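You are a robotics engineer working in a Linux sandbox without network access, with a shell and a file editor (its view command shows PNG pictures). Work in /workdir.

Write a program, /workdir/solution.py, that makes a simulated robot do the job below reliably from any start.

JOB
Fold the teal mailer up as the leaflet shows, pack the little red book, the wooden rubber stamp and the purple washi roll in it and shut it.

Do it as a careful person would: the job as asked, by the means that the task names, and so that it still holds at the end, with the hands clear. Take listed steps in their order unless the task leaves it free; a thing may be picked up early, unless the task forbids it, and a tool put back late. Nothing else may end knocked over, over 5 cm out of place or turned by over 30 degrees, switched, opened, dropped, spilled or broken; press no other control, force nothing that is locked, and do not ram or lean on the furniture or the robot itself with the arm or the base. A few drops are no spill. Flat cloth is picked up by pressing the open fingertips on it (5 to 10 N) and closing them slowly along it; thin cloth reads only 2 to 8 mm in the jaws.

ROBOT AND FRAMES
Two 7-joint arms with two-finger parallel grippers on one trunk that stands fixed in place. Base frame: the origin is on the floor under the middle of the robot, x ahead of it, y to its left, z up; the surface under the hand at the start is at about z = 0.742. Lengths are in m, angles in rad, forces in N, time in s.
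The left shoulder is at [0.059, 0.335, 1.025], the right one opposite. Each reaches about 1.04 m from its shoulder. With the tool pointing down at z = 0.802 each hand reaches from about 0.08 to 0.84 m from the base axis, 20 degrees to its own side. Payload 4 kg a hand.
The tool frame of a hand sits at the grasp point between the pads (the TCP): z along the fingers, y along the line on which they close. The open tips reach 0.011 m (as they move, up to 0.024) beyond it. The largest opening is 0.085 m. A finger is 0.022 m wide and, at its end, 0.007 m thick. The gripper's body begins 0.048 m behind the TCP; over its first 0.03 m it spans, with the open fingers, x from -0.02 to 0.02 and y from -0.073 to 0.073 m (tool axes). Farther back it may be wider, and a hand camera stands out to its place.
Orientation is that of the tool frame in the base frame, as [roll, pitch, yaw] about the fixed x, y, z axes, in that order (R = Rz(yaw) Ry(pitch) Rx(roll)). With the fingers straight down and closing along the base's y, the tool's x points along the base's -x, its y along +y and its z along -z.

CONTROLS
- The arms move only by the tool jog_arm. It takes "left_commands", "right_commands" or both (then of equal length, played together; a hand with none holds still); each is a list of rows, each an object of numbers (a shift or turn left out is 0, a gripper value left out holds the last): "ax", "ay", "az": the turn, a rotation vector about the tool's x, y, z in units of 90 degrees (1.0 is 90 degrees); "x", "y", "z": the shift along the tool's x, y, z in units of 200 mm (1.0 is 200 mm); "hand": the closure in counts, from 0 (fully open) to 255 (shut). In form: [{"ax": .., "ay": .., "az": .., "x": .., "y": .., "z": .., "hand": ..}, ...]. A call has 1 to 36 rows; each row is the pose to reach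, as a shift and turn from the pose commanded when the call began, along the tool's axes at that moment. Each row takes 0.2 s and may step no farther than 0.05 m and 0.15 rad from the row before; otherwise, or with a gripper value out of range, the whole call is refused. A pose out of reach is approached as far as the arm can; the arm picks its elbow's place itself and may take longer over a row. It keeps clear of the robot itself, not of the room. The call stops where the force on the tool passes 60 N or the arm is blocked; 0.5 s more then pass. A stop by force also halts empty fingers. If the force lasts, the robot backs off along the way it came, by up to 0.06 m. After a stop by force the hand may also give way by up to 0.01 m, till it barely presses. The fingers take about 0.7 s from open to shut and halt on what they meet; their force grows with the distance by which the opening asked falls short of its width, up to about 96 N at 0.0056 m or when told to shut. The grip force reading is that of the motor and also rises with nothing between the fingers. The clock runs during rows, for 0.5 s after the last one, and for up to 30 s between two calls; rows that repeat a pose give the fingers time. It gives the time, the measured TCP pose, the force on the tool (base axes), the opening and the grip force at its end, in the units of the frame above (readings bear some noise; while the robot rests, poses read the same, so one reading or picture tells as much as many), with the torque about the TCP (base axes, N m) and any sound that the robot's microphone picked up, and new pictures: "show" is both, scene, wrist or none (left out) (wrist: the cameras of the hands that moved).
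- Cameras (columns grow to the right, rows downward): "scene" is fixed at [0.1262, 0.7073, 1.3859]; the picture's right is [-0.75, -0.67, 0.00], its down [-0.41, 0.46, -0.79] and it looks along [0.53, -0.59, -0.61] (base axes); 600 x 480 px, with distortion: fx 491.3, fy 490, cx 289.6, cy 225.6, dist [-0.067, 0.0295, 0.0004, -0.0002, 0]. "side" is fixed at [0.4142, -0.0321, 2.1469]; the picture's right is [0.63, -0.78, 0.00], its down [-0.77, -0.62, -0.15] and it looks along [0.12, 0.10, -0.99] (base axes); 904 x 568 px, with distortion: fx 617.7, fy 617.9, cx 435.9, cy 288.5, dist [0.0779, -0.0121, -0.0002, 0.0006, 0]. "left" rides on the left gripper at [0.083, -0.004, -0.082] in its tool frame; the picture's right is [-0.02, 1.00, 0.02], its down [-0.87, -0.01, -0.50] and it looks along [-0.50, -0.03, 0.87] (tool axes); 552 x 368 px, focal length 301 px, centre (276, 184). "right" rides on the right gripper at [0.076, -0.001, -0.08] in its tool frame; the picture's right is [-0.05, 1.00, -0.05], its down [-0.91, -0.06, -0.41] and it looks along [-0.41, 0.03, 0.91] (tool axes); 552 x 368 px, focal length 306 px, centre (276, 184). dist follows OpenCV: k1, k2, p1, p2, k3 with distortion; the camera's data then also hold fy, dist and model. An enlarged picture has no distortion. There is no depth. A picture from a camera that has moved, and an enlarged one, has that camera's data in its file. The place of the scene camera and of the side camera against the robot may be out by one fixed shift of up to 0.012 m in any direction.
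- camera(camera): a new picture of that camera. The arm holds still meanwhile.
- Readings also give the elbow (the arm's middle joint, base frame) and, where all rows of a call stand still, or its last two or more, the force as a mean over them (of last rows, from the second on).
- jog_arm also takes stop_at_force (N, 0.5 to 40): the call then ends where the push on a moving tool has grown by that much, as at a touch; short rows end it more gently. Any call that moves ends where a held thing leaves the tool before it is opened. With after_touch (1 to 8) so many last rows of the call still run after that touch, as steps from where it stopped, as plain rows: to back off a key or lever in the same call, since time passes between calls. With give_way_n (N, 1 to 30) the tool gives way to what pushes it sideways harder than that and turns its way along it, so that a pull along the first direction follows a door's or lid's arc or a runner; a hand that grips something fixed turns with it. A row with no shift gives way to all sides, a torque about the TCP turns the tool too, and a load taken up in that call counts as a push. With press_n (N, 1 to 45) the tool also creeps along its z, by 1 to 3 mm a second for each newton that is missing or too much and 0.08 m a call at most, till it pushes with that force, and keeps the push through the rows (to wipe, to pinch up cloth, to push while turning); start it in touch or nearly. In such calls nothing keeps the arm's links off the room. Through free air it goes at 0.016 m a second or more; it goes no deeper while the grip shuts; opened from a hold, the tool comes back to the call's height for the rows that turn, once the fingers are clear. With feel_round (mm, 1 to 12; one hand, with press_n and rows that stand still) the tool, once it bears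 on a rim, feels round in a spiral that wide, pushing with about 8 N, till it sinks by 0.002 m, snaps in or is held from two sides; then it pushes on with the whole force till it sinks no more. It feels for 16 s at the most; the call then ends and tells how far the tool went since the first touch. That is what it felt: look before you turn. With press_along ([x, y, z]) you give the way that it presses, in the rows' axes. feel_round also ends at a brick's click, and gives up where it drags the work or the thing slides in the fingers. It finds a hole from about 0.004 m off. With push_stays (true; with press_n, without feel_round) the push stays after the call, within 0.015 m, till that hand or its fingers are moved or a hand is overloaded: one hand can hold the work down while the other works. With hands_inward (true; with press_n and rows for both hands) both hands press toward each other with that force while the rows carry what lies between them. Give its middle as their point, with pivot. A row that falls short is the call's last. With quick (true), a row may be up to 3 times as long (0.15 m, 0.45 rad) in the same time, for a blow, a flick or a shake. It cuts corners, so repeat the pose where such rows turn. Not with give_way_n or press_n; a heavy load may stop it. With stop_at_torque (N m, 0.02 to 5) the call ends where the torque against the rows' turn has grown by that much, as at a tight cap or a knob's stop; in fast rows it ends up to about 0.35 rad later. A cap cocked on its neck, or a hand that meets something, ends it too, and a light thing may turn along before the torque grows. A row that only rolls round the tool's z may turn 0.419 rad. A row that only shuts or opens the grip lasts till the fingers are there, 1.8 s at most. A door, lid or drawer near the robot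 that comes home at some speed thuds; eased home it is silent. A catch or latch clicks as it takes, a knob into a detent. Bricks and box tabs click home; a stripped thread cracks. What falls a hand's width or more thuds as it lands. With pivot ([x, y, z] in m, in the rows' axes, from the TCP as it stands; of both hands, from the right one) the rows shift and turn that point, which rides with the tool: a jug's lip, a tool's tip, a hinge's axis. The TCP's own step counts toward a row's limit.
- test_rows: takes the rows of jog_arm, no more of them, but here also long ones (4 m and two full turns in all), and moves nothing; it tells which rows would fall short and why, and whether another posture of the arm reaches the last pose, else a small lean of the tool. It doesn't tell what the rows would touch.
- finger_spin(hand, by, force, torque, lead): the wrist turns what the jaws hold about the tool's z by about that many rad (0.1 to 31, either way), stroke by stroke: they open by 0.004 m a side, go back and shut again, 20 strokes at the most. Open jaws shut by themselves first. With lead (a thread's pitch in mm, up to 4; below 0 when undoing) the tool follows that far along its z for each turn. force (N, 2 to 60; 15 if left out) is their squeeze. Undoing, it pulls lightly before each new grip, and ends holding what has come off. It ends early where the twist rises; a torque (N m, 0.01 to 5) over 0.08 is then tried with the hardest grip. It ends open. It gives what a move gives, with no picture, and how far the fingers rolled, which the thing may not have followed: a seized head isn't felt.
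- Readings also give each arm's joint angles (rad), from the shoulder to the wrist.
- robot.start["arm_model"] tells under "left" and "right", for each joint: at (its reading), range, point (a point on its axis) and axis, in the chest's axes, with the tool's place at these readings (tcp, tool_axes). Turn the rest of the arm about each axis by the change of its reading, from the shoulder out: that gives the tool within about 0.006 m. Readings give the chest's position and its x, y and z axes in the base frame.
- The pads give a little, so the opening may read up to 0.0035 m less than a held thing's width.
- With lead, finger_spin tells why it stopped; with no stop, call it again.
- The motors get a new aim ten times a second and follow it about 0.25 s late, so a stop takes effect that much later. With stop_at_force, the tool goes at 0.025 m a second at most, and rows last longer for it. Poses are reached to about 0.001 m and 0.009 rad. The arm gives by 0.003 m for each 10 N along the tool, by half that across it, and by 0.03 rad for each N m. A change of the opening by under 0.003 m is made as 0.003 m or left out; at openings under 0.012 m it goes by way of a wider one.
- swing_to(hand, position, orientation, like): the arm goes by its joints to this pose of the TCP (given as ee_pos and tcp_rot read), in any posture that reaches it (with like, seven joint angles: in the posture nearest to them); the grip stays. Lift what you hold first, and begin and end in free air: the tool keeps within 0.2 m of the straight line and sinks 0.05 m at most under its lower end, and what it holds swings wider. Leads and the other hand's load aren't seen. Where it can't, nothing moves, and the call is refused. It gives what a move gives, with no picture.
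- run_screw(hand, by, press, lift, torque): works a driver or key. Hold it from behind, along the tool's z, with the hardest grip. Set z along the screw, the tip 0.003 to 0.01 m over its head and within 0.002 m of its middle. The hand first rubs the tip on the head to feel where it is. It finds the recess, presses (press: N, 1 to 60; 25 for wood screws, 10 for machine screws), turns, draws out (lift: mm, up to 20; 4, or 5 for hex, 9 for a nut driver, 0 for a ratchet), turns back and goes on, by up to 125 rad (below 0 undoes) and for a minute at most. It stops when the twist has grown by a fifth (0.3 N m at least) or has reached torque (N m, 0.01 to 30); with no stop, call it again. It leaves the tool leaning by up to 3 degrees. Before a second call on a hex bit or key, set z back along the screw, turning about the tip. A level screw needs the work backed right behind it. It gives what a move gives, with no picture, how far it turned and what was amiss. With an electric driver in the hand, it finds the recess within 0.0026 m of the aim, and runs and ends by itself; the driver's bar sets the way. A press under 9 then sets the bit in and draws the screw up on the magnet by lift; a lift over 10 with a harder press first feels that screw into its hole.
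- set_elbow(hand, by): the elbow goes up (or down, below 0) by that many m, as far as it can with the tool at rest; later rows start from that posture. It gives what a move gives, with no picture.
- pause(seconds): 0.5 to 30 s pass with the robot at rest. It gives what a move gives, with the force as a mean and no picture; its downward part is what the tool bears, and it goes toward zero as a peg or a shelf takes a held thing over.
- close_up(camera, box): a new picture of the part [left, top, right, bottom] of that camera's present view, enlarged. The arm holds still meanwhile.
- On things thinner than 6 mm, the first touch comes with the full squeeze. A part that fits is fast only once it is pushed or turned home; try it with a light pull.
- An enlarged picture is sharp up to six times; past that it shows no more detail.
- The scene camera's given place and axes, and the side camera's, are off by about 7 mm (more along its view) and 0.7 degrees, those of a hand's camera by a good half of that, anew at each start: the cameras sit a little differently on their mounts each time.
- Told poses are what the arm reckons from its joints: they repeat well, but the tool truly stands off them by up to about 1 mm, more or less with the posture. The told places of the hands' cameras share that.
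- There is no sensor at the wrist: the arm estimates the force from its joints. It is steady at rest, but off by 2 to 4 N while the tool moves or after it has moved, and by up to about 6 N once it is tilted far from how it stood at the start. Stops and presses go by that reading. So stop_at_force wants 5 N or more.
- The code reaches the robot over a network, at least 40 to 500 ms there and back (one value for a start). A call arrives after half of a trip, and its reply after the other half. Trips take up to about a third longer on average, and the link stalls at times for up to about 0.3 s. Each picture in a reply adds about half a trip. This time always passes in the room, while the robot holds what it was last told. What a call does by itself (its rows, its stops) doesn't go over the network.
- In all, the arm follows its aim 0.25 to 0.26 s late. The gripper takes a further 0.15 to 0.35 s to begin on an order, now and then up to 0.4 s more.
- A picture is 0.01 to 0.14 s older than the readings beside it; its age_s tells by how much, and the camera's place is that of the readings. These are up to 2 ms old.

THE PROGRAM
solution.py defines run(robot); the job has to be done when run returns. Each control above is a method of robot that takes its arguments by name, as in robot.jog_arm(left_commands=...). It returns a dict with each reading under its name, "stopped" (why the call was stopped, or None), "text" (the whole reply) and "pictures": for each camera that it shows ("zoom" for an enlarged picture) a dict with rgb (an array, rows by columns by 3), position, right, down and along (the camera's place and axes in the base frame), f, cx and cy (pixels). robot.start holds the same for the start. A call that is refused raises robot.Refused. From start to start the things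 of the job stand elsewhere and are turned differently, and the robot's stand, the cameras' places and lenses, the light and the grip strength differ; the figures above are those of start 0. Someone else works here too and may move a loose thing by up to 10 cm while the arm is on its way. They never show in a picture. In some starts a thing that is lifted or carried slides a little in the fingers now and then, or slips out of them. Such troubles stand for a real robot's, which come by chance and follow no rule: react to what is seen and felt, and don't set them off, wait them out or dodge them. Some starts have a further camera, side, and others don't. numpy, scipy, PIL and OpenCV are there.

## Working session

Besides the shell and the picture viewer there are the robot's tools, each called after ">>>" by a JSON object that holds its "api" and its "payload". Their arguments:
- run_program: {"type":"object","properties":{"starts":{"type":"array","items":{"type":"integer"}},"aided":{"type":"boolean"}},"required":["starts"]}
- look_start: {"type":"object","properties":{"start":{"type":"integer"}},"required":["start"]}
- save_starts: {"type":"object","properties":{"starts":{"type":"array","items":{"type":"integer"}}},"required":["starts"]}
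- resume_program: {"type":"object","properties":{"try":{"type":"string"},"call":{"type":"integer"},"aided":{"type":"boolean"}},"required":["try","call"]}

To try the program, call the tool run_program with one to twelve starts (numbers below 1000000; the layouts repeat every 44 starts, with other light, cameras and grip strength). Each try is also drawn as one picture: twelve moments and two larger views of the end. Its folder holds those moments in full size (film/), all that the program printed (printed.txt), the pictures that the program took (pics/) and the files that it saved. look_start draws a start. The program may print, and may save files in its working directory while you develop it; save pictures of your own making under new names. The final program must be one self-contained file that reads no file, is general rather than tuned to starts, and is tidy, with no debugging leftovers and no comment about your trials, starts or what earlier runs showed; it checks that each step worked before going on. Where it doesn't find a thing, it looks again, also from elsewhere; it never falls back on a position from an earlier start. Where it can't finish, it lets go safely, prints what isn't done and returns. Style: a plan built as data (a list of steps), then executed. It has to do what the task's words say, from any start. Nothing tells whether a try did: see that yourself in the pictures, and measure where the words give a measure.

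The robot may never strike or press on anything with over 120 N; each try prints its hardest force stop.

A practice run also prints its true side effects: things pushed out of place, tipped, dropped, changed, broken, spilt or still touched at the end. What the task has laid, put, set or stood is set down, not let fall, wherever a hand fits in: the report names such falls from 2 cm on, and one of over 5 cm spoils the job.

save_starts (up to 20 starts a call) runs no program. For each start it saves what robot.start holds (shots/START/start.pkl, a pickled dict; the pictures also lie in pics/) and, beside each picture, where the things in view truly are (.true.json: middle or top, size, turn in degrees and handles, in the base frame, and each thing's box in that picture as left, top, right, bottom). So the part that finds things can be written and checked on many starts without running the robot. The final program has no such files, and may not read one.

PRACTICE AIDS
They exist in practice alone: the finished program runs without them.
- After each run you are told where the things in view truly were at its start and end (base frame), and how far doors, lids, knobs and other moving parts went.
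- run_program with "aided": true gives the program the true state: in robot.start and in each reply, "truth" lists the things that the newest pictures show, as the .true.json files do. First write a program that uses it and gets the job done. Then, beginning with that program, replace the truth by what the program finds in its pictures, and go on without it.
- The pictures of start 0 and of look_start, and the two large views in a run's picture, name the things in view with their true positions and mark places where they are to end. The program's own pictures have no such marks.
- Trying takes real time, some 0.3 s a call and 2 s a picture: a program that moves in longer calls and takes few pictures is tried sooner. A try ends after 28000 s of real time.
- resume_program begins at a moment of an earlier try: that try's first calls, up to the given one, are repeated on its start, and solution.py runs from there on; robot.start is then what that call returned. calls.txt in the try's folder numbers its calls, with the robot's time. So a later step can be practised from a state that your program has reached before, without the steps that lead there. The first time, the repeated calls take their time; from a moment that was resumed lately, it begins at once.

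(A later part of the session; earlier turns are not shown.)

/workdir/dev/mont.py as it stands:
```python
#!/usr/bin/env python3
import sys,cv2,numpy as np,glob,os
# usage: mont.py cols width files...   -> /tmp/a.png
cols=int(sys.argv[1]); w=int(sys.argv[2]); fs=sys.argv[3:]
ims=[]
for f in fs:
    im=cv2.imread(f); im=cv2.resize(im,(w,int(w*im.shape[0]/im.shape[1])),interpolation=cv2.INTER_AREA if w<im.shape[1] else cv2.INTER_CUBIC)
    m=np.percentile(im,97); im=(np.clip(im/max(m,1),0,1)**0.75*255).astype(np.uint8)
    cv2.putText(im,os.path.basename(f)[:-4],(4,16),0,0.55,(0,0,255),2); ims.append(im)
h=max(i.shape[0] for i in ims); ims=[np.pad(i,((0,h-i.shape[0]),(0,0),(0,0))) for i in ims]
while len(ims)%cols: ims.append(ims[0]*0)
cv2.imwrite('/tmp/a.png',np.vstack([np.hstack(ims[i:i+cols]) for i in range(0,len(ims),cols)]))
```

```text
truly, parts that move: teal mailer back wall turns from 90 (shut) to 0 (open) degrees: -0 at the start, -0 to 163.3 on the way, 90.8 at the end; teal mailer right back ear turns from 90 (shut) to 0 (open) degrees: 0 at the start, -78.8 to 162.5 on the way, 89.5 at the end; teal mailer lid turns from 90 (shut) to 0 (open) degrees: -0 at the start, -26.7 to 91.5 on the way, 91.5 at the end; teal mailer left back ear turns from 90 (shut) to 0 (open) degrees: 0 at the start, -78.8 to 166.3 on the way, 89.5 at the end; teal mailer right outer wall turns from 90 (shut) to 0 (open) degrees: -0 at the start, -0 to 90.4 on the way, 89.6 at the end; teal mailer left outer wall turns from 90 (shut) to 0 (open) degrees: -0 at the start, -0 to 90.4 on the way, 89.6 at the end; teal mailer front wall turns from 90 (shut) to 0 (open) degrees: 0 at the start, 0 to 161.7 on the way, 89.4 at the end; teal mailer right lid wing turns from 90 (shut) to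 0 (open) degrees: 0 at the start, 0 to 160.9 on the way, 94 at the end
The mailer is folded, packed and shut.

start 2088: the program ran to its end; ended at 739 s after 391 calls; force stops 0; side effects: none; picture: runs/083_start2088/film.png
truly, at the start (base frame, m): teal mailer middle [0.413, 0.217, 0.748], turned -74.0 degrees; little red book middle [0.537, -0.225, 0.761], turned -95.0 degrees; teal mailer inside top [0.417, 0.218, 0.749], turned -74.0 degrees; wooden rubber stamp middle [0.46, -0.218, 0.761], turned 163.0 degrees; purple washi roll middle [0.389, -0.205, 0.761], turned 3.0 degrees; folded red t-shirt middle [0.607, -0.434, 0.776]; order board middle [0.46, -0.218, 0.754], turned -95.0 degrees; teal mailer back wall middle [0.505, 0.244, 0.748], turned to -0.0 degrees (shut 90.0, open 0.0); folded red t-shirt middle [0.614, -0.429, 0.756]; teal mailer lid middle [0.595, 0.27, 0.748], turned to -0.0 degrees (shut 90.0, open 0.0); teal mailer right back ear middle [0.538, 0.127, 0.748], turned to 0.0 degrees (shut 90.0, open 0.0); teal mailer left back ear middle [0.469, 0.36, 0.748], turned to 0.0 degrees (shut 90.0, open 0.0); teal mailer right outer wall middle [0.451, 0.087, 0.748], turned to -0.0 degrees (shut 90.0, open 0.0); teal mailer right lid wing middle [0.627, 0.16, 0.748], turned to 0.0 degrees (shut 90.0, open 0.0); teal mailer left outer wall middle [0.375, 0.346, 0.748], turned to -0.0 degrees (shut 90.0, open 0.0); teal mailer left lid wing middle [0.563, 0.38, 0.748], turned to 0.0 degrees (shut 90.0, open 0.0)
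truly, at the end (base frame, m): teal mailer middle [0.504, 0.2, 0.748], turned -89.0 degrees; little red book middle [0.507, 0.25, 0.758], turned 179.0 degrees; teal mailer inside top [0.508, 0.2, 0.749], turned -89.0 degrees; wooden rubber stamp middle [0.477, 0.174, 0.758], turned -90.0 degrees; purple washi roll middle [0.531, 0.171, 0.758], turned 33.0 degrees; teal mailer left wall top middle [0.503, 0.295, 0.821], turned to 86.9 degrees (shut 90.0, open 0.0); teal mailer right wall top middle [0.505, 0.104, 0.821], turned to 87.6 degrees (shut 90.0, open 0.0); teal mailer left lid wing middle [0.505, 0.285, 0.791], turned to 93.7 degrees (shut 90.0, open 0.0); teal mailer lid middle [0.505, 0.2, 0.819], turned to 91.5 degrees (shut 90.0, open 0.0); teal mailer right back ear middle [0.537, 0.105, 0.783], turned to 89.5 degrees (shut 90.0, open 0.0); teal mailer left front ear middle [0.47, 0.294, 0.783], turned to 89.5 degrees (shut 90.0, open 0.0); teal mailer left inner wall middle [0.503, 0.291, 0.785], turned to 92.5 degrees (shut 90.0, open 0.0); teal mailer left outer wall middle [0.503, 0.298, 0.785], turned to 89.6 degrees (shut 90.0, open 0.0); teal mailer right outer wall middle [0.505, 0.101, 0.785], turned to 89.6 degrees (shut 90.0, open 0.0); teal mailer right lid wing middle [0.507, 0.114, 0.791], turned to 93.7 degrees (shut 90.0, open 0.0); teal mailer right inner wall middle [0.505, 0.108, 0.785], turned to 91.8 degrees (shut 90.0, open 0.0)
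truly, parts that move: teal mailer back wall turns from 90 (shut) to 0 (open) degrees: -0 at the start, -0 to 163.2 on the way, 90.8 at the end; teal mailer lid turns from 90 (shut) to 0 (open) degrees: -0 at the start, -26.6 to 91.5 on the way, 91.5 at the end; teal mailer right back ear turns from 90 (shut) to 0 (open) degrees: 0 at the start, -78.8 to 160.8 on the way, 89.5 at the end; teal mailer left back ear turns from 90 (shut) to 0 (open) degrees: 0 at the start, -78.8 to 164.7 on the way, 89.5 at the end; teal mailer right outer wall turns from 90 (shut) to 0 (open) degrees: -0 at the start, -0 to 90.4 on the way, 89.6 at the end; teal mailer right lid wing turns from 90 (shut) to 0 (open) degrees: 0 at the start, 0 to 160.2 on the way, 93.7 at the end; teal mailer left outer wall turns from 90 (shut) to 0 (open) degrees: -0 at the start, -0 to 90.4 on the way, 89.6 at the end; teal mailer left lid wing turns from 90 (shut) to 0 (open) degrees: 0 at the start, 0 to 160.3 on the way, 93.7 at the end
The mailer is folded, packed and shut.

start 2089: the program ran to its end; ended at 703 s after 384 calls; force stops 0; side effects: none; picture: runs/083_start2089/film.png
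truly, at the start (base frame, m): teal mailer middle [0.491, 0.26, 0.745], turned -85.0 degrees; little red book middle [0.644, -0.165, 0.757], turned 71.0 degrees; teal mailer inside top [0.495, 0.26, 0.747], turned -85.0 degrees; wooden rubber stamp middle [0.546, -0.128, 0.758], turned 175.0 degrees; purple washi roll middle [0.48, -0.137, 0.757], turned 7.0 degrees; teal mailer back wall middle [0.587, 0.269, 0.745], turned to -0.0 degrees (shut 90.0, open 0.0); teal mailer left back ear middle [0.574, 0.389, 0.745], turned to 0.0 degrees (shut 90.0, open 0.0); teal mailer left outer wall middle [0.479, 0.394, 0.745], turned to -0.0 degrees (shut 90.0, open 0.0); teal mailer left wall top middle [0.475, 0.434, 0.745], turned to 0.0 degrees (shut 90.0, open 0.0); order board middle [0.558, -0.153, 0.75], turned -88.0 degrees; teal mailer lid middle [0.68, 0.277, 0.745], turned to -0.0 degrees (shut 90.0, open 0.0); teal mailer left lid wing middle [0.669, 0.391, 0.745], turned to 0.0 degrees (shut 90.0, open 0.0); teal mailer front wall middle [0.397, 0.251, 0.745], turned to 0.0 degrees (shut 90.0, open 0.0); teal mailer left front ear middle [0.387, 0.372, 0.745], turned to -0.0 degrees (shut 90.0, open 0.0); teal mailer left inner wall middle [0.472, 0.473, 0.745], turned to 0.0 degrees (shut 90.0, open 0.0); teal mailer right back ear middle [0.596, 0.148, 0.745], turned to 0.0 degrees (shut 90.0, open 0.0)
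truly, at the end (base frame, m): teal mailer middle [0.493, 0.197, 0.745], turned -90.0 degrees; little red book middle [0.497, 0.248, 0.755], turned 178.0 degrees; teal mailer inside top [0.497, 0.197, 0.747], turned -90.0 degrees; wooden rubber stamp middle [0.469, 0.17, 0.755], turned -91.0 degrees; purple washi roll middle [0.522, 0.167, 0.754], turned 36.0 degrees; teal mailer left wall top middle [0.494, 0.292, 0.818], turned to 86.8 degrees (shut 90.0, open 0.0); teal mailer right wall top middle [0.493, 0.101, 0.818], turned to 87.9 degrees (shut 90.0, open 0.0); teal mailer left lid wing middle [0.495, 0.283, 0.789], turned to 92.0 degrees (shut 90.0, open 0.0); teal mailer left front ear middle [0.461, 0.292, 0.781], turned to 89.5 degrees (shut 90.0, open 0.0); teal mailer right back ear middle [0.525, 0.101, 0.78], turned to 89.5 degrees (shut 90.0, open 0.0); teal mailer lid middle [0.494, 0.197, 0.816], turned to 91.5 degrees (shut 90.0, open 0.0); teal mailer left inner wall middle [0.494, 0.288, 0.783], turned to 92.7 degrees (shut 90.0, open 0.0); teal mailer left outer wall middle [0.494, 0.295, 0.782], turned to 89.6 degrees (shut 90.0, open 0.0); teal mailer right outer wall middle [0.493, 0.098, 0.782], turned to 89.6 degrees (shut 90.0, open 0.0); teal mailer right lid wing middle [0.495, 0.111, 0.789], turned to 94.0 degrees (shut 90.0, open 0.0); teal mailer right inner wall middle [0.493, 0.105, 0.783], turned to 91.5 degrees (shut 90.0, open 0.0)
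truly, parts that move: teal mailer back wall turns from 90 (shut) to 0 (open) degrees: -0 at the start, -0 to 163 on the way, 90.8 at the end; teal mailer left back ear turns from 90 (shut) to 0 (open) degrees: 0 at the start, -78.8 to 164.4 on the way, 89.5 at the end; teal mailer left outer wall turns from 90 (shut) to 0 (open) degrees: -0 at the start, -0 to 90.3 on the way, 89.6 at the end; teal mailer left wall top turns from 90 (shut) to 0 (open) degrees: 0 at the start, 0 to 98.9 on the way, 86.8 at the end; teal mailer lid turns from 90 (shut) to 0 (open) degrees: -0 at the start, -26.1 to 91.5 on the way, 91.5 at the end; teal mailer left lid wing turns from 90 (shut) to 0 (open) degrees: 0 at the start, 0 to 158.3 on the way, 92 at the end; teal mailer front wall turns from 90 (shut) to 0 (open) degrees: 0 at the start, 0 to 161.3 on the way, 89.4 at the end; teal mailer left front ear turns from 90 (shut) to 0 (open) degrees: -0 at the start, -78.1 to 171.4 on the way, 89.5 at the end
The mailer is folded, packed and shut.

start 2090: the program ran to its end; ended at 731 s after 386 calls; force stops 0; side effects: none; picture: runs/083_start2090/film.png
truly, at the start (base frame, m): teal mailer middle [0.348, 0.25, 0.733], turned -80.0 degrees; little red book middle [0.513, -0.145, 0.745], turned 85.0 degrees; teal mailer inside top [0.352, 0.25, 0.734], turned -80.0 degrees; wooden rubber stamp middle [0.44, -0.14, 0.745], turned -78.0 degrees; purple washi roll middle [0.352, -0.157, 0.745], turned 4.0 degrees; order board middle [0.445, -0.131, 0.738], turned -88.0 degrees; folded red t-shirt middle [0.599, -0.314, 0.761]; teal mailer back wall middle [0.442, 0.267, 0.733], turned to -0.0 degrees (shut 90.0, open 0.0); teal mailer lid middle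 [0.535, 0.284, 0.733], turned to -0.0 degrees (shut 90.0, open 0.0); teal mailer right lid wing middle [0.555, 0.172, 0.733], turned to 0.0 degrees (shut 90.0, open 0.0); teal mailer right back ear middle [0.463, 0.147, 0.733], turned to 0.0 degrees (shut 90.0, open 0.0); folded red t-shirt middle [0.602, -0.306, 0.741]; teal mailer tuck flap middle [0.623, 0.3, 0.733], turned to -0.0 degrees (shut 90.0, open 0.0); teal mailer right outer wall middle [0.373, 0.117, 0.733], turned to -0.0 degrees (shut 90.0, open 0.0); teal mailer left lid wing middle [0.514, 0.396, 0.733], turned to 0.0 degrees (shut 90.0, open 0.0); teal mailer left back ear middle [0.419, 0.386, 0.733], turned to 0.0 degrees (shut 90.0, open 0.0)
truly, at the end (base frame, m): teal mailer middle [0.495, 0.203, 0.733], turned -90.0 degrees; little red book middle [0.499, 0.249, 0.743], turned -2.0 degrees; teal mailer inside top [0.499, 0.203, 0.734], turned -90.0 degrees; wooden rubber stamp middle [0.47, 0.177, 0.743], turned -90.0 degrees; purple washi roll middle [0.522, 0.174, 0.743], turned 34.0 degrees; teal mailer left wall top middle [0.495, 0.298, 0.806], turned to 87.8 degrees (shut 90.0, open 0.0); teal mailer right wall top middle [0.495, 0.108, 0.806], turned to 88.3 degrees (shut 90.0, open 0.0); teal mailer left lid wing middle [0.497, 0.288, 0.776], turned to 93.3 degrees (shut 90.0, open 0.0); teal mailer right back ear middle [0.527, 0.108, 0.767], turned to 89.5 degrees (shut 90.0, open 0.0); teal mailer lid middle [0.496, 0.203, 0.803], turned to 91.5 degrees (shut 90.0, open 0.0); teal mailer left front ear middle [0.462, 0.298, 0.768], turned to 89.5 degrees (shut 90.0, open 0.0); teal mailer left inner wall middle [0.495, 0.294, 0.77], turned to 91.6 degrees (shut 90.0, open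 0.0); teal mailer left outer wall middle [0.495, 0.301, 0.769], turned to 89.6 degrees (shut 90.0, open 0.0); teal mailer right outer wall middle [0.495, 0.104, 0.769], turned to 89.6 degrees (shut 90.0, open 0.0); teal mailer right lid wing middle [0.497, 0.118, 0.776], turned to 93.9 degrees (shut 90.0, open 0.0); teal mailer right inner wall middle [0.495, 0.111, 0.77], turned to 91.1 degrees (shut 90.0, open 0.0)
truly, parts that move: teal mailer back wall turns from 90 (shut) to 0 (open) degrees: -0 at the start, -0 to 163.2 on the way, 90.8 at the end; teal mailer lid turns from 90 (shut) to 0 (open) degrees: -0 at the start, -26.6 to 91.5 on the way, 91.5 at the end; teal mailer right lid wing turns from 90 (shut) to 0 (open) degrees: 0 at the start, 0 to 160.3 on the way, 93.9 at the end; teal mailer right back ear turns from 90 (shut) to 0 (open) degrees: 0 at the start, -78.8 to 160.7 on the way, 89.5 at the end; teal mailer tuck flap turns from 90 (shut) to 0 (open) degrees: -0 at the start, -1.1 to 118.1 on the way, 88.1 at the end; teal mailer right outer wall turns from 90 (shut) to 0 (open) degrees: -0 at the start, -0 to 90.4 on the way, 89.6 at the end; teal mailer left lid wing turns from 90 (shut) to 0 (open) degrees: 0 at the start, 0 to 159.7 on the way, 93.3 at the end; teal mailer left back ear turns from 90 (shut) to 0 (open) degrees: 0 at the start, -78.8 to 163.9 on the way, 89.5 at the end
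The mailer is folded, packed and shut.

start 2091: the program ran to its end; ended at 701 s after 381 calls; force stops 0; side effects: none; picture: runs/083_start2091/film.png
truly, at the start (base frame, m): teal mailer middle [0.311, 0.249, 0.75], turned -87.0 degrees; little red book middle [0.556, -0.06, 0.762], turned 51.0 degrees; teal mailer inside top [0.315, 0.25, 0.751], turned -87.0 degrees; wooden rubber stamp middle [0.447, -0.069, 0.763], turned 16.0 degrees; purple washi roll middle [0.365, -0.065, 0.763], turned -48.0 degrees; teal mailer left back ear middle [0.399, 0.375, 0.75], turned to 0.0 degrees (shut 90.0, open 0.0); order board middle [0.466, -0.064, 0.756], turned -88.0 degrees; teal mailer left lid wing middle [0.495, 0.372, 0.75], turned to 0.0 degrees (shut 90.0, open 0.0); teal mailer back wall middle [0.406, 0.254, 0.75], turned to -0.0 degrees (shut 90.0, open 0.0); teal mailer lid middle [0.5, 0.258, 0.75], turned to -0.0 degrees (shut 90.0, open 0.0); teal mailer left outer wall middle [0.305, 0.384, 0.75], turned to -0.0 degrees (shut 90.0, open 0.0); teal mailer left wall top middle [0.303, 0.424, 0.75], turned to 0.0 degrees (shut 90.0, open 0.0); teal mailer left inner wall middle [0.301, 0.463, 0.75], turned to 0.0 degrees (shut 90.0, open 0.0); teal mailer tuck flap middle [0.59, 0.262, 0.75], turned to -0.0 degrees (shut 90.0, open 0.0); teal mailer right inner wall middle [0.32, 0.036, 0.75], turned to 0.0 degrees (shut 90.0, open 0.0); folded red t-shirt middle [0.613, -0.257, 0.778]
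truly, at the end (base frame, m): teal mailer middle [0.475, 0.231, 0.75], turned -89.0 degrees; little red book middle [0.477, 0.275, 0.759], turned -180.0 degrees; teal mailer inside top [0.479, 0.231, 0.751], turned -89.0 degrees; wooden rubber stamp middle [0.451, 0.204, 0.76], turned 91.0 degrees; purple washi roll middle [0.504, 0.202, 0.759], turned -17.0 degrees; teal mailer left wall top middle [0.474, 0.326, 0.823], turned to 88.6 degrees (shut 90.0, open 0.0); teal mailer right wall top middle [0.477, 0.136, 0.823], turned to 87.3 degrees (shut 90.0, open 0.0); teal mailer left lid wing middle [0.476, 0.316, 0.793], turned to 93.5 degrees (shut 90.0, open 0.0); teal mailer lid middle [0.476, 0.231, 0.82], turned to 91.5 degrees (shut 90.0, open 0.0); teal mailer right back ear middle [0.509, 0.136, 0.785], turned to 89.5 degrees (shut 90.0, open 0.0); teal mailer left front ear middle [0.441, 0.325, 0.785], turned to 89.5 degrees (shut 90.0, open 0.0); teal mailer left inner wall middle [0.474, 0.322, 0.787], turned to 90.8 degrees (shut 90.0, open 0.0); teal mailer left outer wall middle [0.474, 0.329, 0.787], turned to 89.6 degrees (shut 90.0, open 0.0); teal mailer right outer wall middle [0.477, 0.132, 0.787], turned to 89.6 degrees (shut 90.0, open 0.0); teal mailer right lid wing middle [0.478, 0.146, 0.793], turned to 94.0 degrees (shut 90.0, open 0.0); teal mailer right inner wall middle [0.477, 0.139, 0.787], turned to 92.1 degrees (shut 90.0, open 0.0)
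truly, parts that move: teal mailer left back ear turns from 90 (shut) to 0 (open) degrees: 0 at the start, -78.8 to 167.3 on the way, 89.5 at the end; teal mailer left lid wing turns from 90 (shut) to 0 (open) degrees: 0 at the start, 0 to 160.9 on the way, 93.5 at the end; teal mailer back wall turns from 90 (shut) to 0 (open) degrees: -0 at the start, -0 to 163.2 on the way, 90.8 at the end; teal mailer lid turns from 90 (shut) to 0 (open) degrees: -0 at the start, -31.1 to 91.5 on the way, 91.5 at the end; teal mailer left outer wall turns from 90 (shut) to 0 (open) degrees: -0 at the start, -0 to 90.3 on the way, 89.6 at the end; teal mailer left wall top turns from 90 (shut) to 0 (open) degrees: 0 at the start, 0 to 99 on the way, 88.6 at the end; teal mailer left inner wall turns from 90 (shut) to 0 (open) degrees: 0 at the start, 0 to 105.5 on the way, 90.8 at the end; teal mailer tuck flap turns from 90 (shut) to 0 (open) degrees: -0 at the start, -0.1 to 118.8 on the way, 88.2 at the end
The mailer is folded, packed and shut.

start 2092: the program ran to its end; ended at 679 s after 384 calls; force stops 0; side effects: none; picture: runs/083_start2092/film.png
truly, at the start (base frame, m): teal mailer middle [0.406, 0.229, 0.734], turned -57.0 degrees; little red book middle [0.526, -0.213, 0.748], turned 92.0 degrees; teal mailer inside top [0.41, 0.231, 0.736], turned -57.0 degrees; wooden rubber stamp middle [0.453, -0.24, 0.748], turned 51.0 degrees; purple washi roll middle [0.38, -0.222, 0.747], turned 140.0 degrees; order board middle [0.449, -0.225, 0.74], turned -88.0 degrees; teal mailer back wall middle [0.487, 0.281, 0.734], turned to -0.0 degrees (shut 90.0, open 0.0); teal mailer right back ear middle [0.551, 0.177, 0.734], turned to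 0.0 degrees (shut 90.0, open 0.0); folded red t-shirt middle [0.583, -0.413, 0.762]; teal mailer lid middle [0.566, 0.331, 0.734], turned to -0.0 degrees (shut 90.0, open 0.0); teal mailer left back ear middle [0.42, 0.382, 0.734], turned to 0.0 degrees (shut 90.0, open 0.0); teal mailer right outer wall middle [0.479, 0.115, 0.734], turned to -0.0 degrees (shut 90.0, open 0.0); folded red t-shirt middle [0.589, -0.407, 0.743]; teal mailer right lid wing middle [0.627, 0.234, 0.734], turned to 0.0 degrees (shut 90.0, open 0.0); teal mailer right inner wall middle [0.521, 0.049, 0.734], turned to 0.0 degrees (shut 90.0, open 0.0); teal mailer left outer wall middle [0.334, 0.343, 0.734], turned to -0.0 degrees (shut 90.0, open 0.0)
truly, at the end (base frame, m): teal mailer middle [0.495, 0.199, 0.734], turned -90.0 degrees; little red book middle [0.497, 0.25, 0.744], turned -2.0 degrees; teal mailer inside top [0.499, 0.199, 0.736], turned -90.0 degrees; wooden rubber stamp middle [0.467, 0.174, 0.744], turned 89.0 degrees; purple washi roll middle [0.522, 0.17, 0.743], turned 168.0 degrees; teal mailer left wall top middle [0.496, 0.294, 0.807], turned to 86.3 degrees (shut 90.0, open 0.0); teal mailer right wall top middle [0.494, 0.104, 0.807], turned to 87.2 degrees (shut 90.0, open 0.0); teal mailer left lid wing middle [0.497, 0.285, 0.778], turned to 92.3 degrees (shut 90.0, open 0.0); teal mailer lid middle [0.495, 0.199, 0.805], turned to 91.5 degrees (shut 90.0, open 0.0); teal mailer left front ear middle [0.463, 0.295, 0.77], turned to 89.5 degrees (shut 90.0, open 0.0); teal mailer right back ear middle [0.526, 0.104, 0.769], turned to 89.5 degrees (shut 90.0, open 0.0); teal mailer left inner wall middle [0.496, 0.291, 0.772], turned to 93.1 degrees (shut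 90.0, open 0.0); teal mailer left outer wall middle [0.496, 0.298, 0.771], turned to 89.6 degrees (shut 90.0, open 0.0); teal mailer right outer wall middle [0.494, 0.101, 0.771], turned to 89.6 degrees (shut 90.0, open 0.0); teal mailer right lid wing middle [0.496, 0.114, 0.778], turned to 94.1 degrees (shut 90.0, open 0.0); teal mailer left back ear middle [0.528, 0.294, 0.769], turned to 89.5 degrees (shut 90.0, open 0.0)
truly, parts that move: teal mailer back wall turns from 90 (shut) to 0 (open) degrees: -0 at the start, -0 to 163.2 on the way, 90.8 at the end; teal mailer right back ear turns from 90 (shut) to 0 (open) degrees: 0 at the start, -78.8 to 160.7 on the way, 89.5 at the end; teal mailer lid turns from 90 (shut) to 0 (open) degrees: -0 at the start, -26.5 to 91.5 on the way, 91.5 at the end; teal mailer left back ear turns from 90 (shut) to 0 (open) degrees: 0 at the start, -78.8 to 165 on the way, 89.5 at the end; teal mailer right outer wall turns from 90 (shut) to 0 (open) degrees: -0 at the start, -0 to 90.4 on the way, 89.6 at the end; teal mailer right lid wing turns from 90 (shut) to 0 (open) degrees: 0 at the start, 0 to 160.9 on the way, 94.1 at the end; teal mailer right inner wall turns from 90 (shut) to 0 (open) degrees: 0 at the start, 0 to 107.4 on the way, 92.2 at the end; teal mailer left outer wall turns from 90 (shut) to 0 (open) degrees: -0 at the start, -0 to 90.4 on the way, 89.6 at the end
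The mailer is folded, packed and shut.

start 2093: the program ran to its end; ended at 833 s after 380 calls; force stops 0; side effects: none; picture: runs/083_start2093/film.png
truly, at the start (base frame, m): teal mailer middle [0.446, 0.297, 0.744], turned -77.0 degrees; little red book middle [0.575, -0.17, 0.757], turned -45.0 degrees; teal mailer inside top [0.45, 0.298, 0.746], turned -77.0 degrees; wooden rubber stamp middle [0.504, -0.122, 0.757], turned 11.0 degrees; purple washi roll middle [0.427, -0.131, 0.757], turned -33.0 degrees; teal mailer back wall middle [0.539, 0.318, 0.744], turned to -0.0 degrees (shut 90.0, open 0.0); teal mailer right outer wall middle [0.475, 0.165, 0.744], turned to -0.0 degrees (shut 90.0, open 0.0); order board middle [0.502, -0.149, 0.75], turned -96.0 degrees; teal mailer right back ear middle [0.564, 0.199, 0.744], turned to 0.0 degrees (shut 90.0, open 0.0); teal mailer right wall top middle [0.484, 0.126, 0.744], turned to 0.0 degrees (shut 90.0, open 0.0); teal mailer front wall middle [0.353, 0.276, 0.744], turned to 0.0 degrees (shut 90.0, open 0.0); teal mailer right front ear middle [0.381, 0.158, 0.744], turned to -0.0 degrees (shut 90.0, open 0.0); teal mailer right inner wall middle [0.493, 0.088, 0.744], turned to 0.0 degrees (shut 90.0, open 0.0); teal mailer lid middle [0.631, 0.338, 0.744], turned to -0.0 degrees (shut 90.0, open 0.0); teal mailer right lid wing middle [0.656, 0.227, 0.744], turned to 0.0 degrees (shut 90.0, open 0.0); teal mailer left back ear middle [0.511, 0.436, 0.744], turned to 0.0 degrees (shut 90.0, open 0.0)
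truly, at the end (base frame, m): teal mailer middle [0.502, 0.202, 0.744], turned -90.0 degrees; little red book middle [0.506, 0.251, 0.754], turned -2.0 degrees; teal mailer inside top [0.506, 0.202, 0.746], turned -90.0 degrees; wooden rubber stamp middle [0.476, 0.176, 0.754], turned 90.0 degrees; purple washi roll middle [0.528, 0.173, 0.754], turned -4.0 degrees; teal mailer left wall top middle [0.502, 0.297, 0.818], turned to 87.9 degrees (shut 90.0, open 0.0); teal mailer right wall top middle [0.502, 0.106, 0.818], turned to 87.4 degrees (shut 90.0, open 0.0); teal mailer left lid wing middle [0.503, 0.287, 0.788], turned to 92.4 degrees (shut 90.0, open 0.0); teal mailer lid middle [0.502, 0.202, 0.815], turned to 91.5 degrees (shut 90.0, open 0.0); teal mailer left front ear middle [0.469, 0.297, 0.78], turned to 89.5 degrees (shut 90.0, open 0.0); teal mailer right back ear middle [0.534, 0.106, 0.779], turned to 89.5 degrees (shut 90.0, open 0.0); teal mailer left inner wall middle [0.502, 0.293, 0.782], turned to 91.6 degrees (shut 90.0, open 0.0); teal mailer left outer wall middle [0.502, 0.3, 0.781], turned to 89.6 degrees (shut 90.0, open 0.0); teal mailer right outer wall middle [0.502, 0.103, 0.781], turned to 89.6 degrees (shut 90.0, open 0.0); teal mailer right lid wing middle [0.504, 0.116, 0.788], turned to 93.9 degrees (shut 90.0, open 0.0); teal mailer left back ear middle [0.534, 0.297, 0.779], turned to 89.5 degrees (shut 90.0, open 0.0)
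truly, parts that move: teal mailer back wall turns from 90 (shut) to 0 (open) degrees: -0 at the start, -0 to 163.1 on the way, 90.8 at the end; teal mailer right outer wall turns from 90 (shut) to 0 (open) degrees: -0 at the start, -0 to 90.4 on the way, 89.6 at the end; teal mailer right back ear turns from 90 (shut) to 0 (open) degrees: 0 at the start, -78.8 to 161 on the way, 89.5 at the end; teal mailer right wall top turns from 90 (shut) to 0 (open) degrees: 0 at the start, -0.2 to 99.3 on the way, 87.4 at the end; teal mailer front wall turns from 90 (shut) to 0 (open) degrees: 0 at the start, 0 to 161.4 on the way, 89.4 at the end; teal mailer right front ear turns from 90 (shut) to 0 (open) degrees: -0 at the start, -78.5 to 171.2 on the way, 89.5 at the end; teal mailer right inner wall turns from 90 (shut) to 0 (open) degrees: 0 at the start, 0 to 108.5 on the way, 92.1 at the end; teal mailer lid turns from 90 (shut) to 0 (open) degrees: -0 at the start, -26.3 to 91.5 on the way, 91.5 at the end
The mailer is folded, packed and shut.

start 2094: the program ran to its end; ended at 719 s after 384 calls; force stops 0; side effects: none; picture: runs/083_start2094/film.png
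truly, at the start (base frame, m): teal mailer middle [0.413, 0.16, 0.743], turned -127.0 degrees; little red book middle [0.472, -0.267, 0.755], turned -158.0 degrees; teal mailer inside top [0.416, 0.158, 0.745], turned -127.0 degrees; wooden rubber stamp middle [0.381, -0.25, 0.756], turned 30.0 degrees; purple washi roll middle [0.322, -0.217, 0.756], turned 159.0 degrees; folded red t-shirt middle [0.544, -0.445, 0.771]; order board middle [0.402, -0.245, 0.749], turned -97.0 degrees; folded red t-shirt middle [0.55, -0.439, 0.751]; teal mailer back wall middle [0.489, 0.103, 0.743], turned to -0.0 degrees (shut 90.0, open 0.0); teal mailer front wall middle [0.337, 0.217, 0.743], turned to 0.0 degrees (shut 90.0, open 0.0); teal mailer left outer wall middle [0.494, 0.268, 0.743], turned to -0.0 degrees (shut 90.0, open 0.0); teal mailer left back ear middle [0.561, 0.201, 0.743], turned to 0.0 degrees (shut 90.0, open 0.0); teal mailer left front ear middle [0.41, 0.314, 0.743], turned to -0.0 degrees (shut 90.0, open 0.0); teal mailer right lid wing middle [0.495, -0.045, 0.743], turned to 0.0 degrees (shut 90.0, open 0.0); teal mailer right outer wall middle [0.332, 0.052, 0.743], turned to -0.0 degrees (shut 90.0, open 0.0); teal mailer left wall top middle [0.518, 0.3, 0.743], turned to 0.0 degrees (shut 90.0, open 0.0)
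truly, at the end (base frame, m): teal mailer middle [0.498, 0.197, 0.743], turned -90.0 degrees; little red book middle [0.503, 0.247, 0.752], turned -1.0 degrees; teal mailer inside top [0.502, 0.197, 0.745], turned -90.0 degrees; wooden rubber stamp middle [0.473, 0.169, 0.753], turned 90.0 degrees; purple washi roll middle [0.525, 0.168, 0.753], turned -170.0 degrees; teal mailer left wall top middle [0.497, 0.293, 0.816], turned to 88.3 degrees (shut 90.0, open 0.0); teal mailer right wall top middle [0.498, 0.102, 0.816], turned to 88.8 degrees (shut 90.0, open 0.0); teal mailer left lid wing middle [0.499, 0.283, 0.787], turned to 92.9 degrees (shut 90.0, open 0.0); teal mailer lid middle [0.498, 0.197, 0.814], turned to 91.5 degrees (shut 90.0, open 0.0); teal mailer right back ear middle [0.53, 0.102, 0.778], turned to 89.5 degrees (shut 90.0, open 0.0); teal mailer left front ear middle [0.465, 0.292, 0.779], turned to 89.5 degrees (shut 90.0, open 0.0); teal mailer left inner wall middle [0.497, 0.289, 0.78], turned to 91.1 degrees (shut 90.0, open 0.0); teal mailer left outer wall middle [0.497, 0.296, 0.78], turned to 89.6 degrees (shut 90.0, open 0.0); teal mailer right outer wall middle [0.498, 0.099, 0.78], turned to 89.6 degrees (shut 90.0, open 0.0); teal mailer right lid wing middle [0.5, 0.112, 0.787], turned to 94.2 degrees (shut 90.0, open 0.0); teal mailer right inner wall middle [0.498, 0.106, 0.78], turned to 90.6 degrees (shut 90.0, open 0.0)
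truly, parts that move: teal mailer back wall turns from 90 (shut) to 0 (open) degrees: -0 at the start, -0 to 163.1 on the way, 90.8 at the end; teal mailer front wall turns from 90 (shut) to 0 (open) degrees: 0 at the start, 0 to 161.8 on the way, 89.4 at the end; teal mailer left outer wall turns from 90 (shut) to 0 (open) degrees: -0 at the start, -0 to 90.3 on the way, 89.6 at the end; teal mailer left back ear turns from 90 (shut) to 0 (open) degrees: 0 at the start, -78.8 to 164.2 on the way, 89.5 at the end; teal mailer left front ear turns from 90 (shut) to 0 (open) degrees: -0 at the start, -78.9 to 171.5 on the way, 89.5 at the end; teal mailer right lid wing turns from 90 (shut) to 0 (open) degrees: 0 at the start, 0 to 161.7 on the way, 94.2 at the end; teal mailer right outer wall turns from 90 (shut) to 0 (open) degrees: -0 at the start, -0 to 90.4 on the way, 89.6 at the end; teal mailer left wall top turns from 90 (shut) to 0 (open) degrees: 0 at the start, 0 to 99 on the way, 88.3 at the end
The mailer is folded, packed and shut.

start 2095: the program ran to its end; ended at 753 s after 384 calls; force stops 0; side effects: none; picture: runs/083_start2095/film.png
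truly, at the start (base frame, m): teal mailer middle [0.339, 0.202, 0.742], turned -77.0 degrees; little red book middle [0.598, -0.184, 0.754], turned -82.0 degrees; teal mailer inside top [0.343, 0.203, 0.743], turned -77.0 degrees; wooden rubber stamp middle [0.486, -0.208, 0.755], turned -157.0 degrees; purple washi roll middle [0.396, -0.204, 0.755], turned -24.0 degrees; teal mailer lid middle [0.523, 0.244, 0.742], turned to -0.0 degrees (shut 90.0, open 0.0); order board middle [0.498, -0.189, 0.747], turned -82.0 degrees; teal mailer back wall middle [0.432, 0.223, 0.742], turned to -0.0 degrees (shut 90.0, open 0.0); teal mailer right lid wing middle [0.548, 0.132, 0.742], turned to 0.0 degrees (shut 90.0, open 0.0); teal mailer right back ear middle [0.457, 0.104, 0.742], turned to 0.0 degrees (shut 90.0, open 0.0); teal mailer tuck flap middle [0.611, 0.264, 0.742], turned to -0.0 degrees (shut 90.0, open 0.0); teal mailer left lid wing middle [0.498, 0.355, 0.742], turned to 0.0 degrees (shut 90.0, open 0.0); teal mailer left back ear middle [0.404, 0.341, 0.742], turned to 0.0 degrees (shut 90.0, open 0.0); teal mailer right outer wall middle [0.368, 0.07, 0.742], turned to -0.0 degrees (shut 90.0, open 0.0); teal mailer right inner wall middle [0.386, -0.007, 0.742], turned to 0.0 degrees (shut 90.0, open 0.0); teal mailer left outer wall middle [0.309, 0.333, 0.742], turned to -0.0 degrees (shut 90.0, open 0.0)
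truly, at the end (base frame, m): teal mailer middle [0.502, 0.199, 0.742], turned -90.0 degrees; little red book middle [0.505, 0.245, 0.751], turned 178.0 degrees; teal mailer inside top [0.506, 0.199, 0.743], turned -90.0 degrees; wooden rubber stamp middle [0.477, 0.173, 0.752], turned -90.0 degrees; purple washi roll middle [0.529, 0.171, 0.752], turned 7.0 degrees; teal mailer left wall top middle [0.502, 0.295, 0.815], turned to 87.0 degrees (shut 90.0, open 0.0); teal mailer right wall top middle [0.502, 0.104, 0.815], turned to 86.9 degrees (shut 90.0, open 0.0); teal mailer left lid wing middle [0.504, 0.285, 0.785], turned to 93.7 degrees (shut 90.0, open 0.0); teal mailer lid middle [0.503, 0.199, 0.812], turned to 91.5 degrees (shut 90.0, open 0.0); teal mailer left front ear middle [0.469, 0.294, 0.777], turned to 89.5 degrees (shut 90.0, open 0.0); teal mailer right back ear middle [0.534, 0.104, 0.777], turned to 89.5 degrees (shut 90.0, open 0.0); teal mailer left inner wall middle [0.502, 0.291, 0.779], turned to 92.5 degrees (shut 90.0, open 0.0); teal mailer left outer wall middle [0.502, 0.298, 0.779], turned to 89.6 degrees (shut 90.0, open 0.0); teal mailer right outer wall middle [0.502, 0.101, 0.779], turned to 89.6 degrees (shut 90.0, open 0.0); teal mailer right lid wing middle [0.504, 0.114, 0.785], turned to 94.1 degrees (shut 90.0, open 0.0); teal mailer right inner wall middle [0.502, 0.108, 0.779], turned to 92.5 degrees (shut 90.0, open 0.0)
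truly, parts that move: teal mailer lid turns from 90 (shut) to 0 (open) degrees: -0 at the start, -26.7 to 91.5 on the way, 91.5 at the end; teal mailer back wall turns from 90 (shut) to 0 (open) degrees: -0 at the start, -0 to 163.3 on the way, 90.8 at the end; teal mailer right lid wing turns from 90 (shut) to 0 (open) degrees: 0 at the start, 0 to 160.7 on the way, 94.1 at the end; teal mailer right back ear turns from 90 (shut) to 0 (open) degrees: 0 at the start, -78.8 to 162 on the way, 89.5 at the end; teal mailer tuck flap turns from 90 (shut) to 0 (open) degrees: -0 at the start, -1.2 to 119.1 on the way, 88.2 at the end; teal mailer left lid wing turns from 90 (shut) to 0 (open) degrees: 0 at the start, 0 to 160 on the way, 93.7 at the end; teal mailer left back ear turns from 90 (shut) to 0 (open) degrees: 0 at the start, -78.8 to 165.8 on the way, 89.5 at the end; teal mailer right outer wall turns from 90 (shut) to 0 (open) degrees: -0 at the start, -0 to 90.4 on the way, 89.6 at the end
The mailer is folded, packed and shut.

start 2096: the program ran to its end; ended at 773 s after 416 calls; force stops 0; side effects: none; picture: runs/083_start2096/film.png
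truly, at the start (base frame, m): teal mailer middle [0.508, 0.346, 0.751], turned -78.0 degrees; little red book middle [0.57, -0.074, 0.763], turned 138.0 degrees; teal mailer inside top [0.512, 0.347, 0.752], turned -78.0 degrees; wooden rubber stamp middle [0.479, -0.096, 0.764], turned 123.0 degrees; purple washi roll middle [0.395, -0.086, 0.764], turned -5.0 degrees; teal mailer left outer wall middle [0.48, 0.478, 0.751], turned to -0.0 degrees (shut 90.0, open 0.0); order board middle [0.485, -0.075, 0.757], turned -89.0 degrees; teal mailer left front ear middle [0.391, 0.446, 0.751], turned to -0.0 degrees (shut 90.0, open 0.0); teal mailer front wall middle [0.415, 0.327, 0.751], turned to 0.0 degrees (shut 90.0, open 0.0); teal mailer left wall top middle [0.472, 0.517, 0.751], turned to 0.0 degrees (shut 90.0, open 0.0); teal mailer left back ear middle [0.575, 0.485, 0.751], turned to 0.0 degrees (shut 90.0, open 0.0); teal mailer back wall middle [0.602, 0.366, 0.751], turned to -0.0 degrees (shut 90.0, open 0.0); teal mailer left inner wall middle [0.464, 0.556, 0.751], turned to 0.0 degrees (shut 90.0, open 0.0); teal mailer right outer wall middle [0.536, 0.214, 0.751], turned to -0.0 degrees (shut 90.0, open 0.0); teal mailer right front ear middle [0.441, 0.208, 0.751], turned to -0.0 degrees (shut 90.0, open 0.0); teal mailer left lid wing middle [0.67, 0.497, 0.751], turned to 0.0 degrees (shut 90.0, open 0.0)
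truly, at the end (base frame, m): teal mailer middle [0.492, 0.207, 0.751], turned -89.0 degrees; little red book middle [0.497, 0.252, 0.76], turned -180.0 degrees; teal mailer inside top [0.496, 0.207, 0.752], turned -89.0 degrees; wooden rubber stamp middle [0.469, 0.18, 0.761], turned -89.0 degrees; purple washi roll middle [0.52, 0.178, 0.76], turned 25.0 degrees; teal mailer left wall top middle [0.491, 0.303, 0.824], turned to 92.6 degrees (shut 90.0, open 0.0); teal mailer right wall top middle [0.494, 0.112, 0.824], turned to 90.5 degrees (shut 90.0, open 0.0); teal mailer left lid wing middle [0.493, 0.293, 0.794], turned to 93.7 degrees (shut 90.0, open 0.0); teal mailer lid middle [0.493, 0.207, 0.822], turned to 91.5 degrees (shut 90.0, open 0.0); teal mailer left front ear middle [0.458, 0.302, 0.786], turned to 89.5 degrees (shut 90.0, open 0.0); teal mailer right back ear middle [0.526, 0.113, 0.786], turned to 89.5 degrees (shut 90.0, open 0.0); teal mailer left outer wall middle [0.491, 0.306, 0.788], turned to 89.6 degrees (shut 90.0, open 0.0); teal mailer left inner wall middle [0.491, 0.299, 0.788], turned to 86.8 degrees (shut 90.0, open 0.0); teal mailer right outer wall middle [0.494, 0.109, 0.788], turned to 89.6 degrees (shut 90.0, open 0.0); teal mailer right lid wing middle [0.495, 0.122, 0.794], turned to 92.9 degrees (shut 90.0, open 0.0); teal mailer left back ear middle [0.523, 0.303, 0.786], turned to 89.5 degrees (shut 90.0, open 0.0)
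truly, parts that move: teal mailer left outer wall turns from 90 (shut) to 0 (open) degrees: -0 at the start, -0 to 90.4 on the way, 89.6 at the end; teal mailer left front ear turns from 90 (shut) to 0 (open) degrees: -0 at the start, -78.2 to 172 on the way, 89.5 at the end; teal mailer front wall turns from 90 (shut) to 0 (open) degrees: 0 at the start, 0 to 161.3 on the way, 89.4 at the end; teal mailer left wall top turns from 90 (shut) to 0 (open) degrees: 0 at the start, 0 to 98.5 on the way, 92.6 at the end; teal mailer left back ear turns from 90 (shut) to 0 (open) degrees: 0 at the start, -78.8 to 165.2 on the way, 89.5 at the end; teal mailer back wall turns from 90 (shut) to 0 (open) degrees: -0 at the start, -0 to 163.1 on the way, 90.8 at the end; teal mailer left inner wall turns from 90 (shut) to 0 (open) degrees: 0 at the start, -0.1 to 110.8 on the way, 86.8 at the end; teal mailer right outer wall turns from 90 (shut) to 0 (open) degrees: -0 at the start, -0 to 90.4 on the way, 89.6 at the end
The mailer is folded, packed and shut.
```

```bash
cd /workdir && cmp solution.py dev/final_083.py && echo same && files=""; for s in $(seq 2085 2096); do files="$files $(ls runs/083_start$s/pics/*_zoom.png | tail -1)"; done; python3 dev/mont.py 4 320 $files; for s in $(seq 2085 2096); do echo "== $s"; tail -n 4 runs/083_start$s/printed.txt; done; grep -n "open(\|pickle\|imwrite\|truth\|\.save(" solution.py
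```

```text
same
== 2085
The mailer is folded, packed and shut.
== 2086
The mailer is folded, packed and shut.
== 2087
The mailer is folded, packed and shut.
== 2088
The mailer is folded, packed and shut.
== 2089
The mailer is folded, packed and shut.
== 2090
The mailer is folded, packed and shut.
== 2091
The mailer is folded, packed and shut.
== 2092
The mailer is folded, packed and shut.
== 2093
The mailer is folded, packed and shut.
== 2094
The mailer is folded, packed and shut.
== 2095
The mailer is folded, packed and shut.
== 2096
The mailer is folded, packed and shut.
```

View /tmp/a.png

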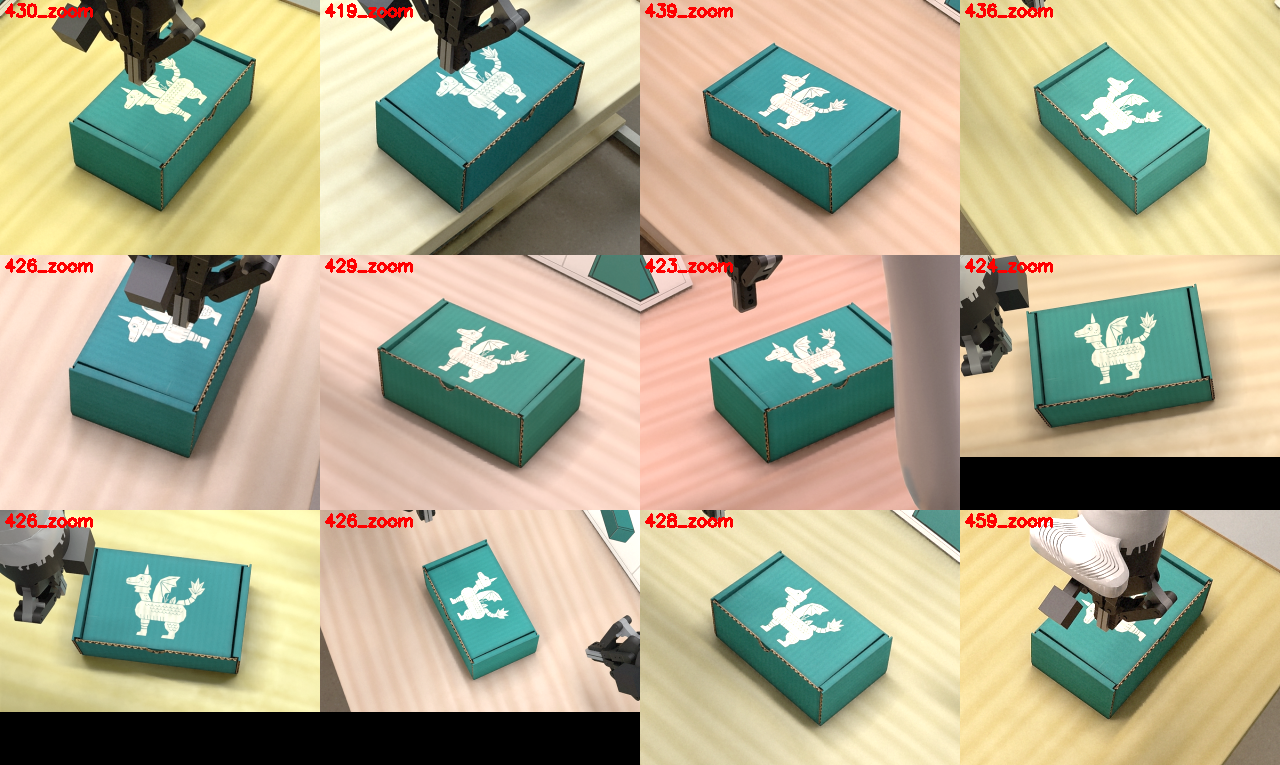

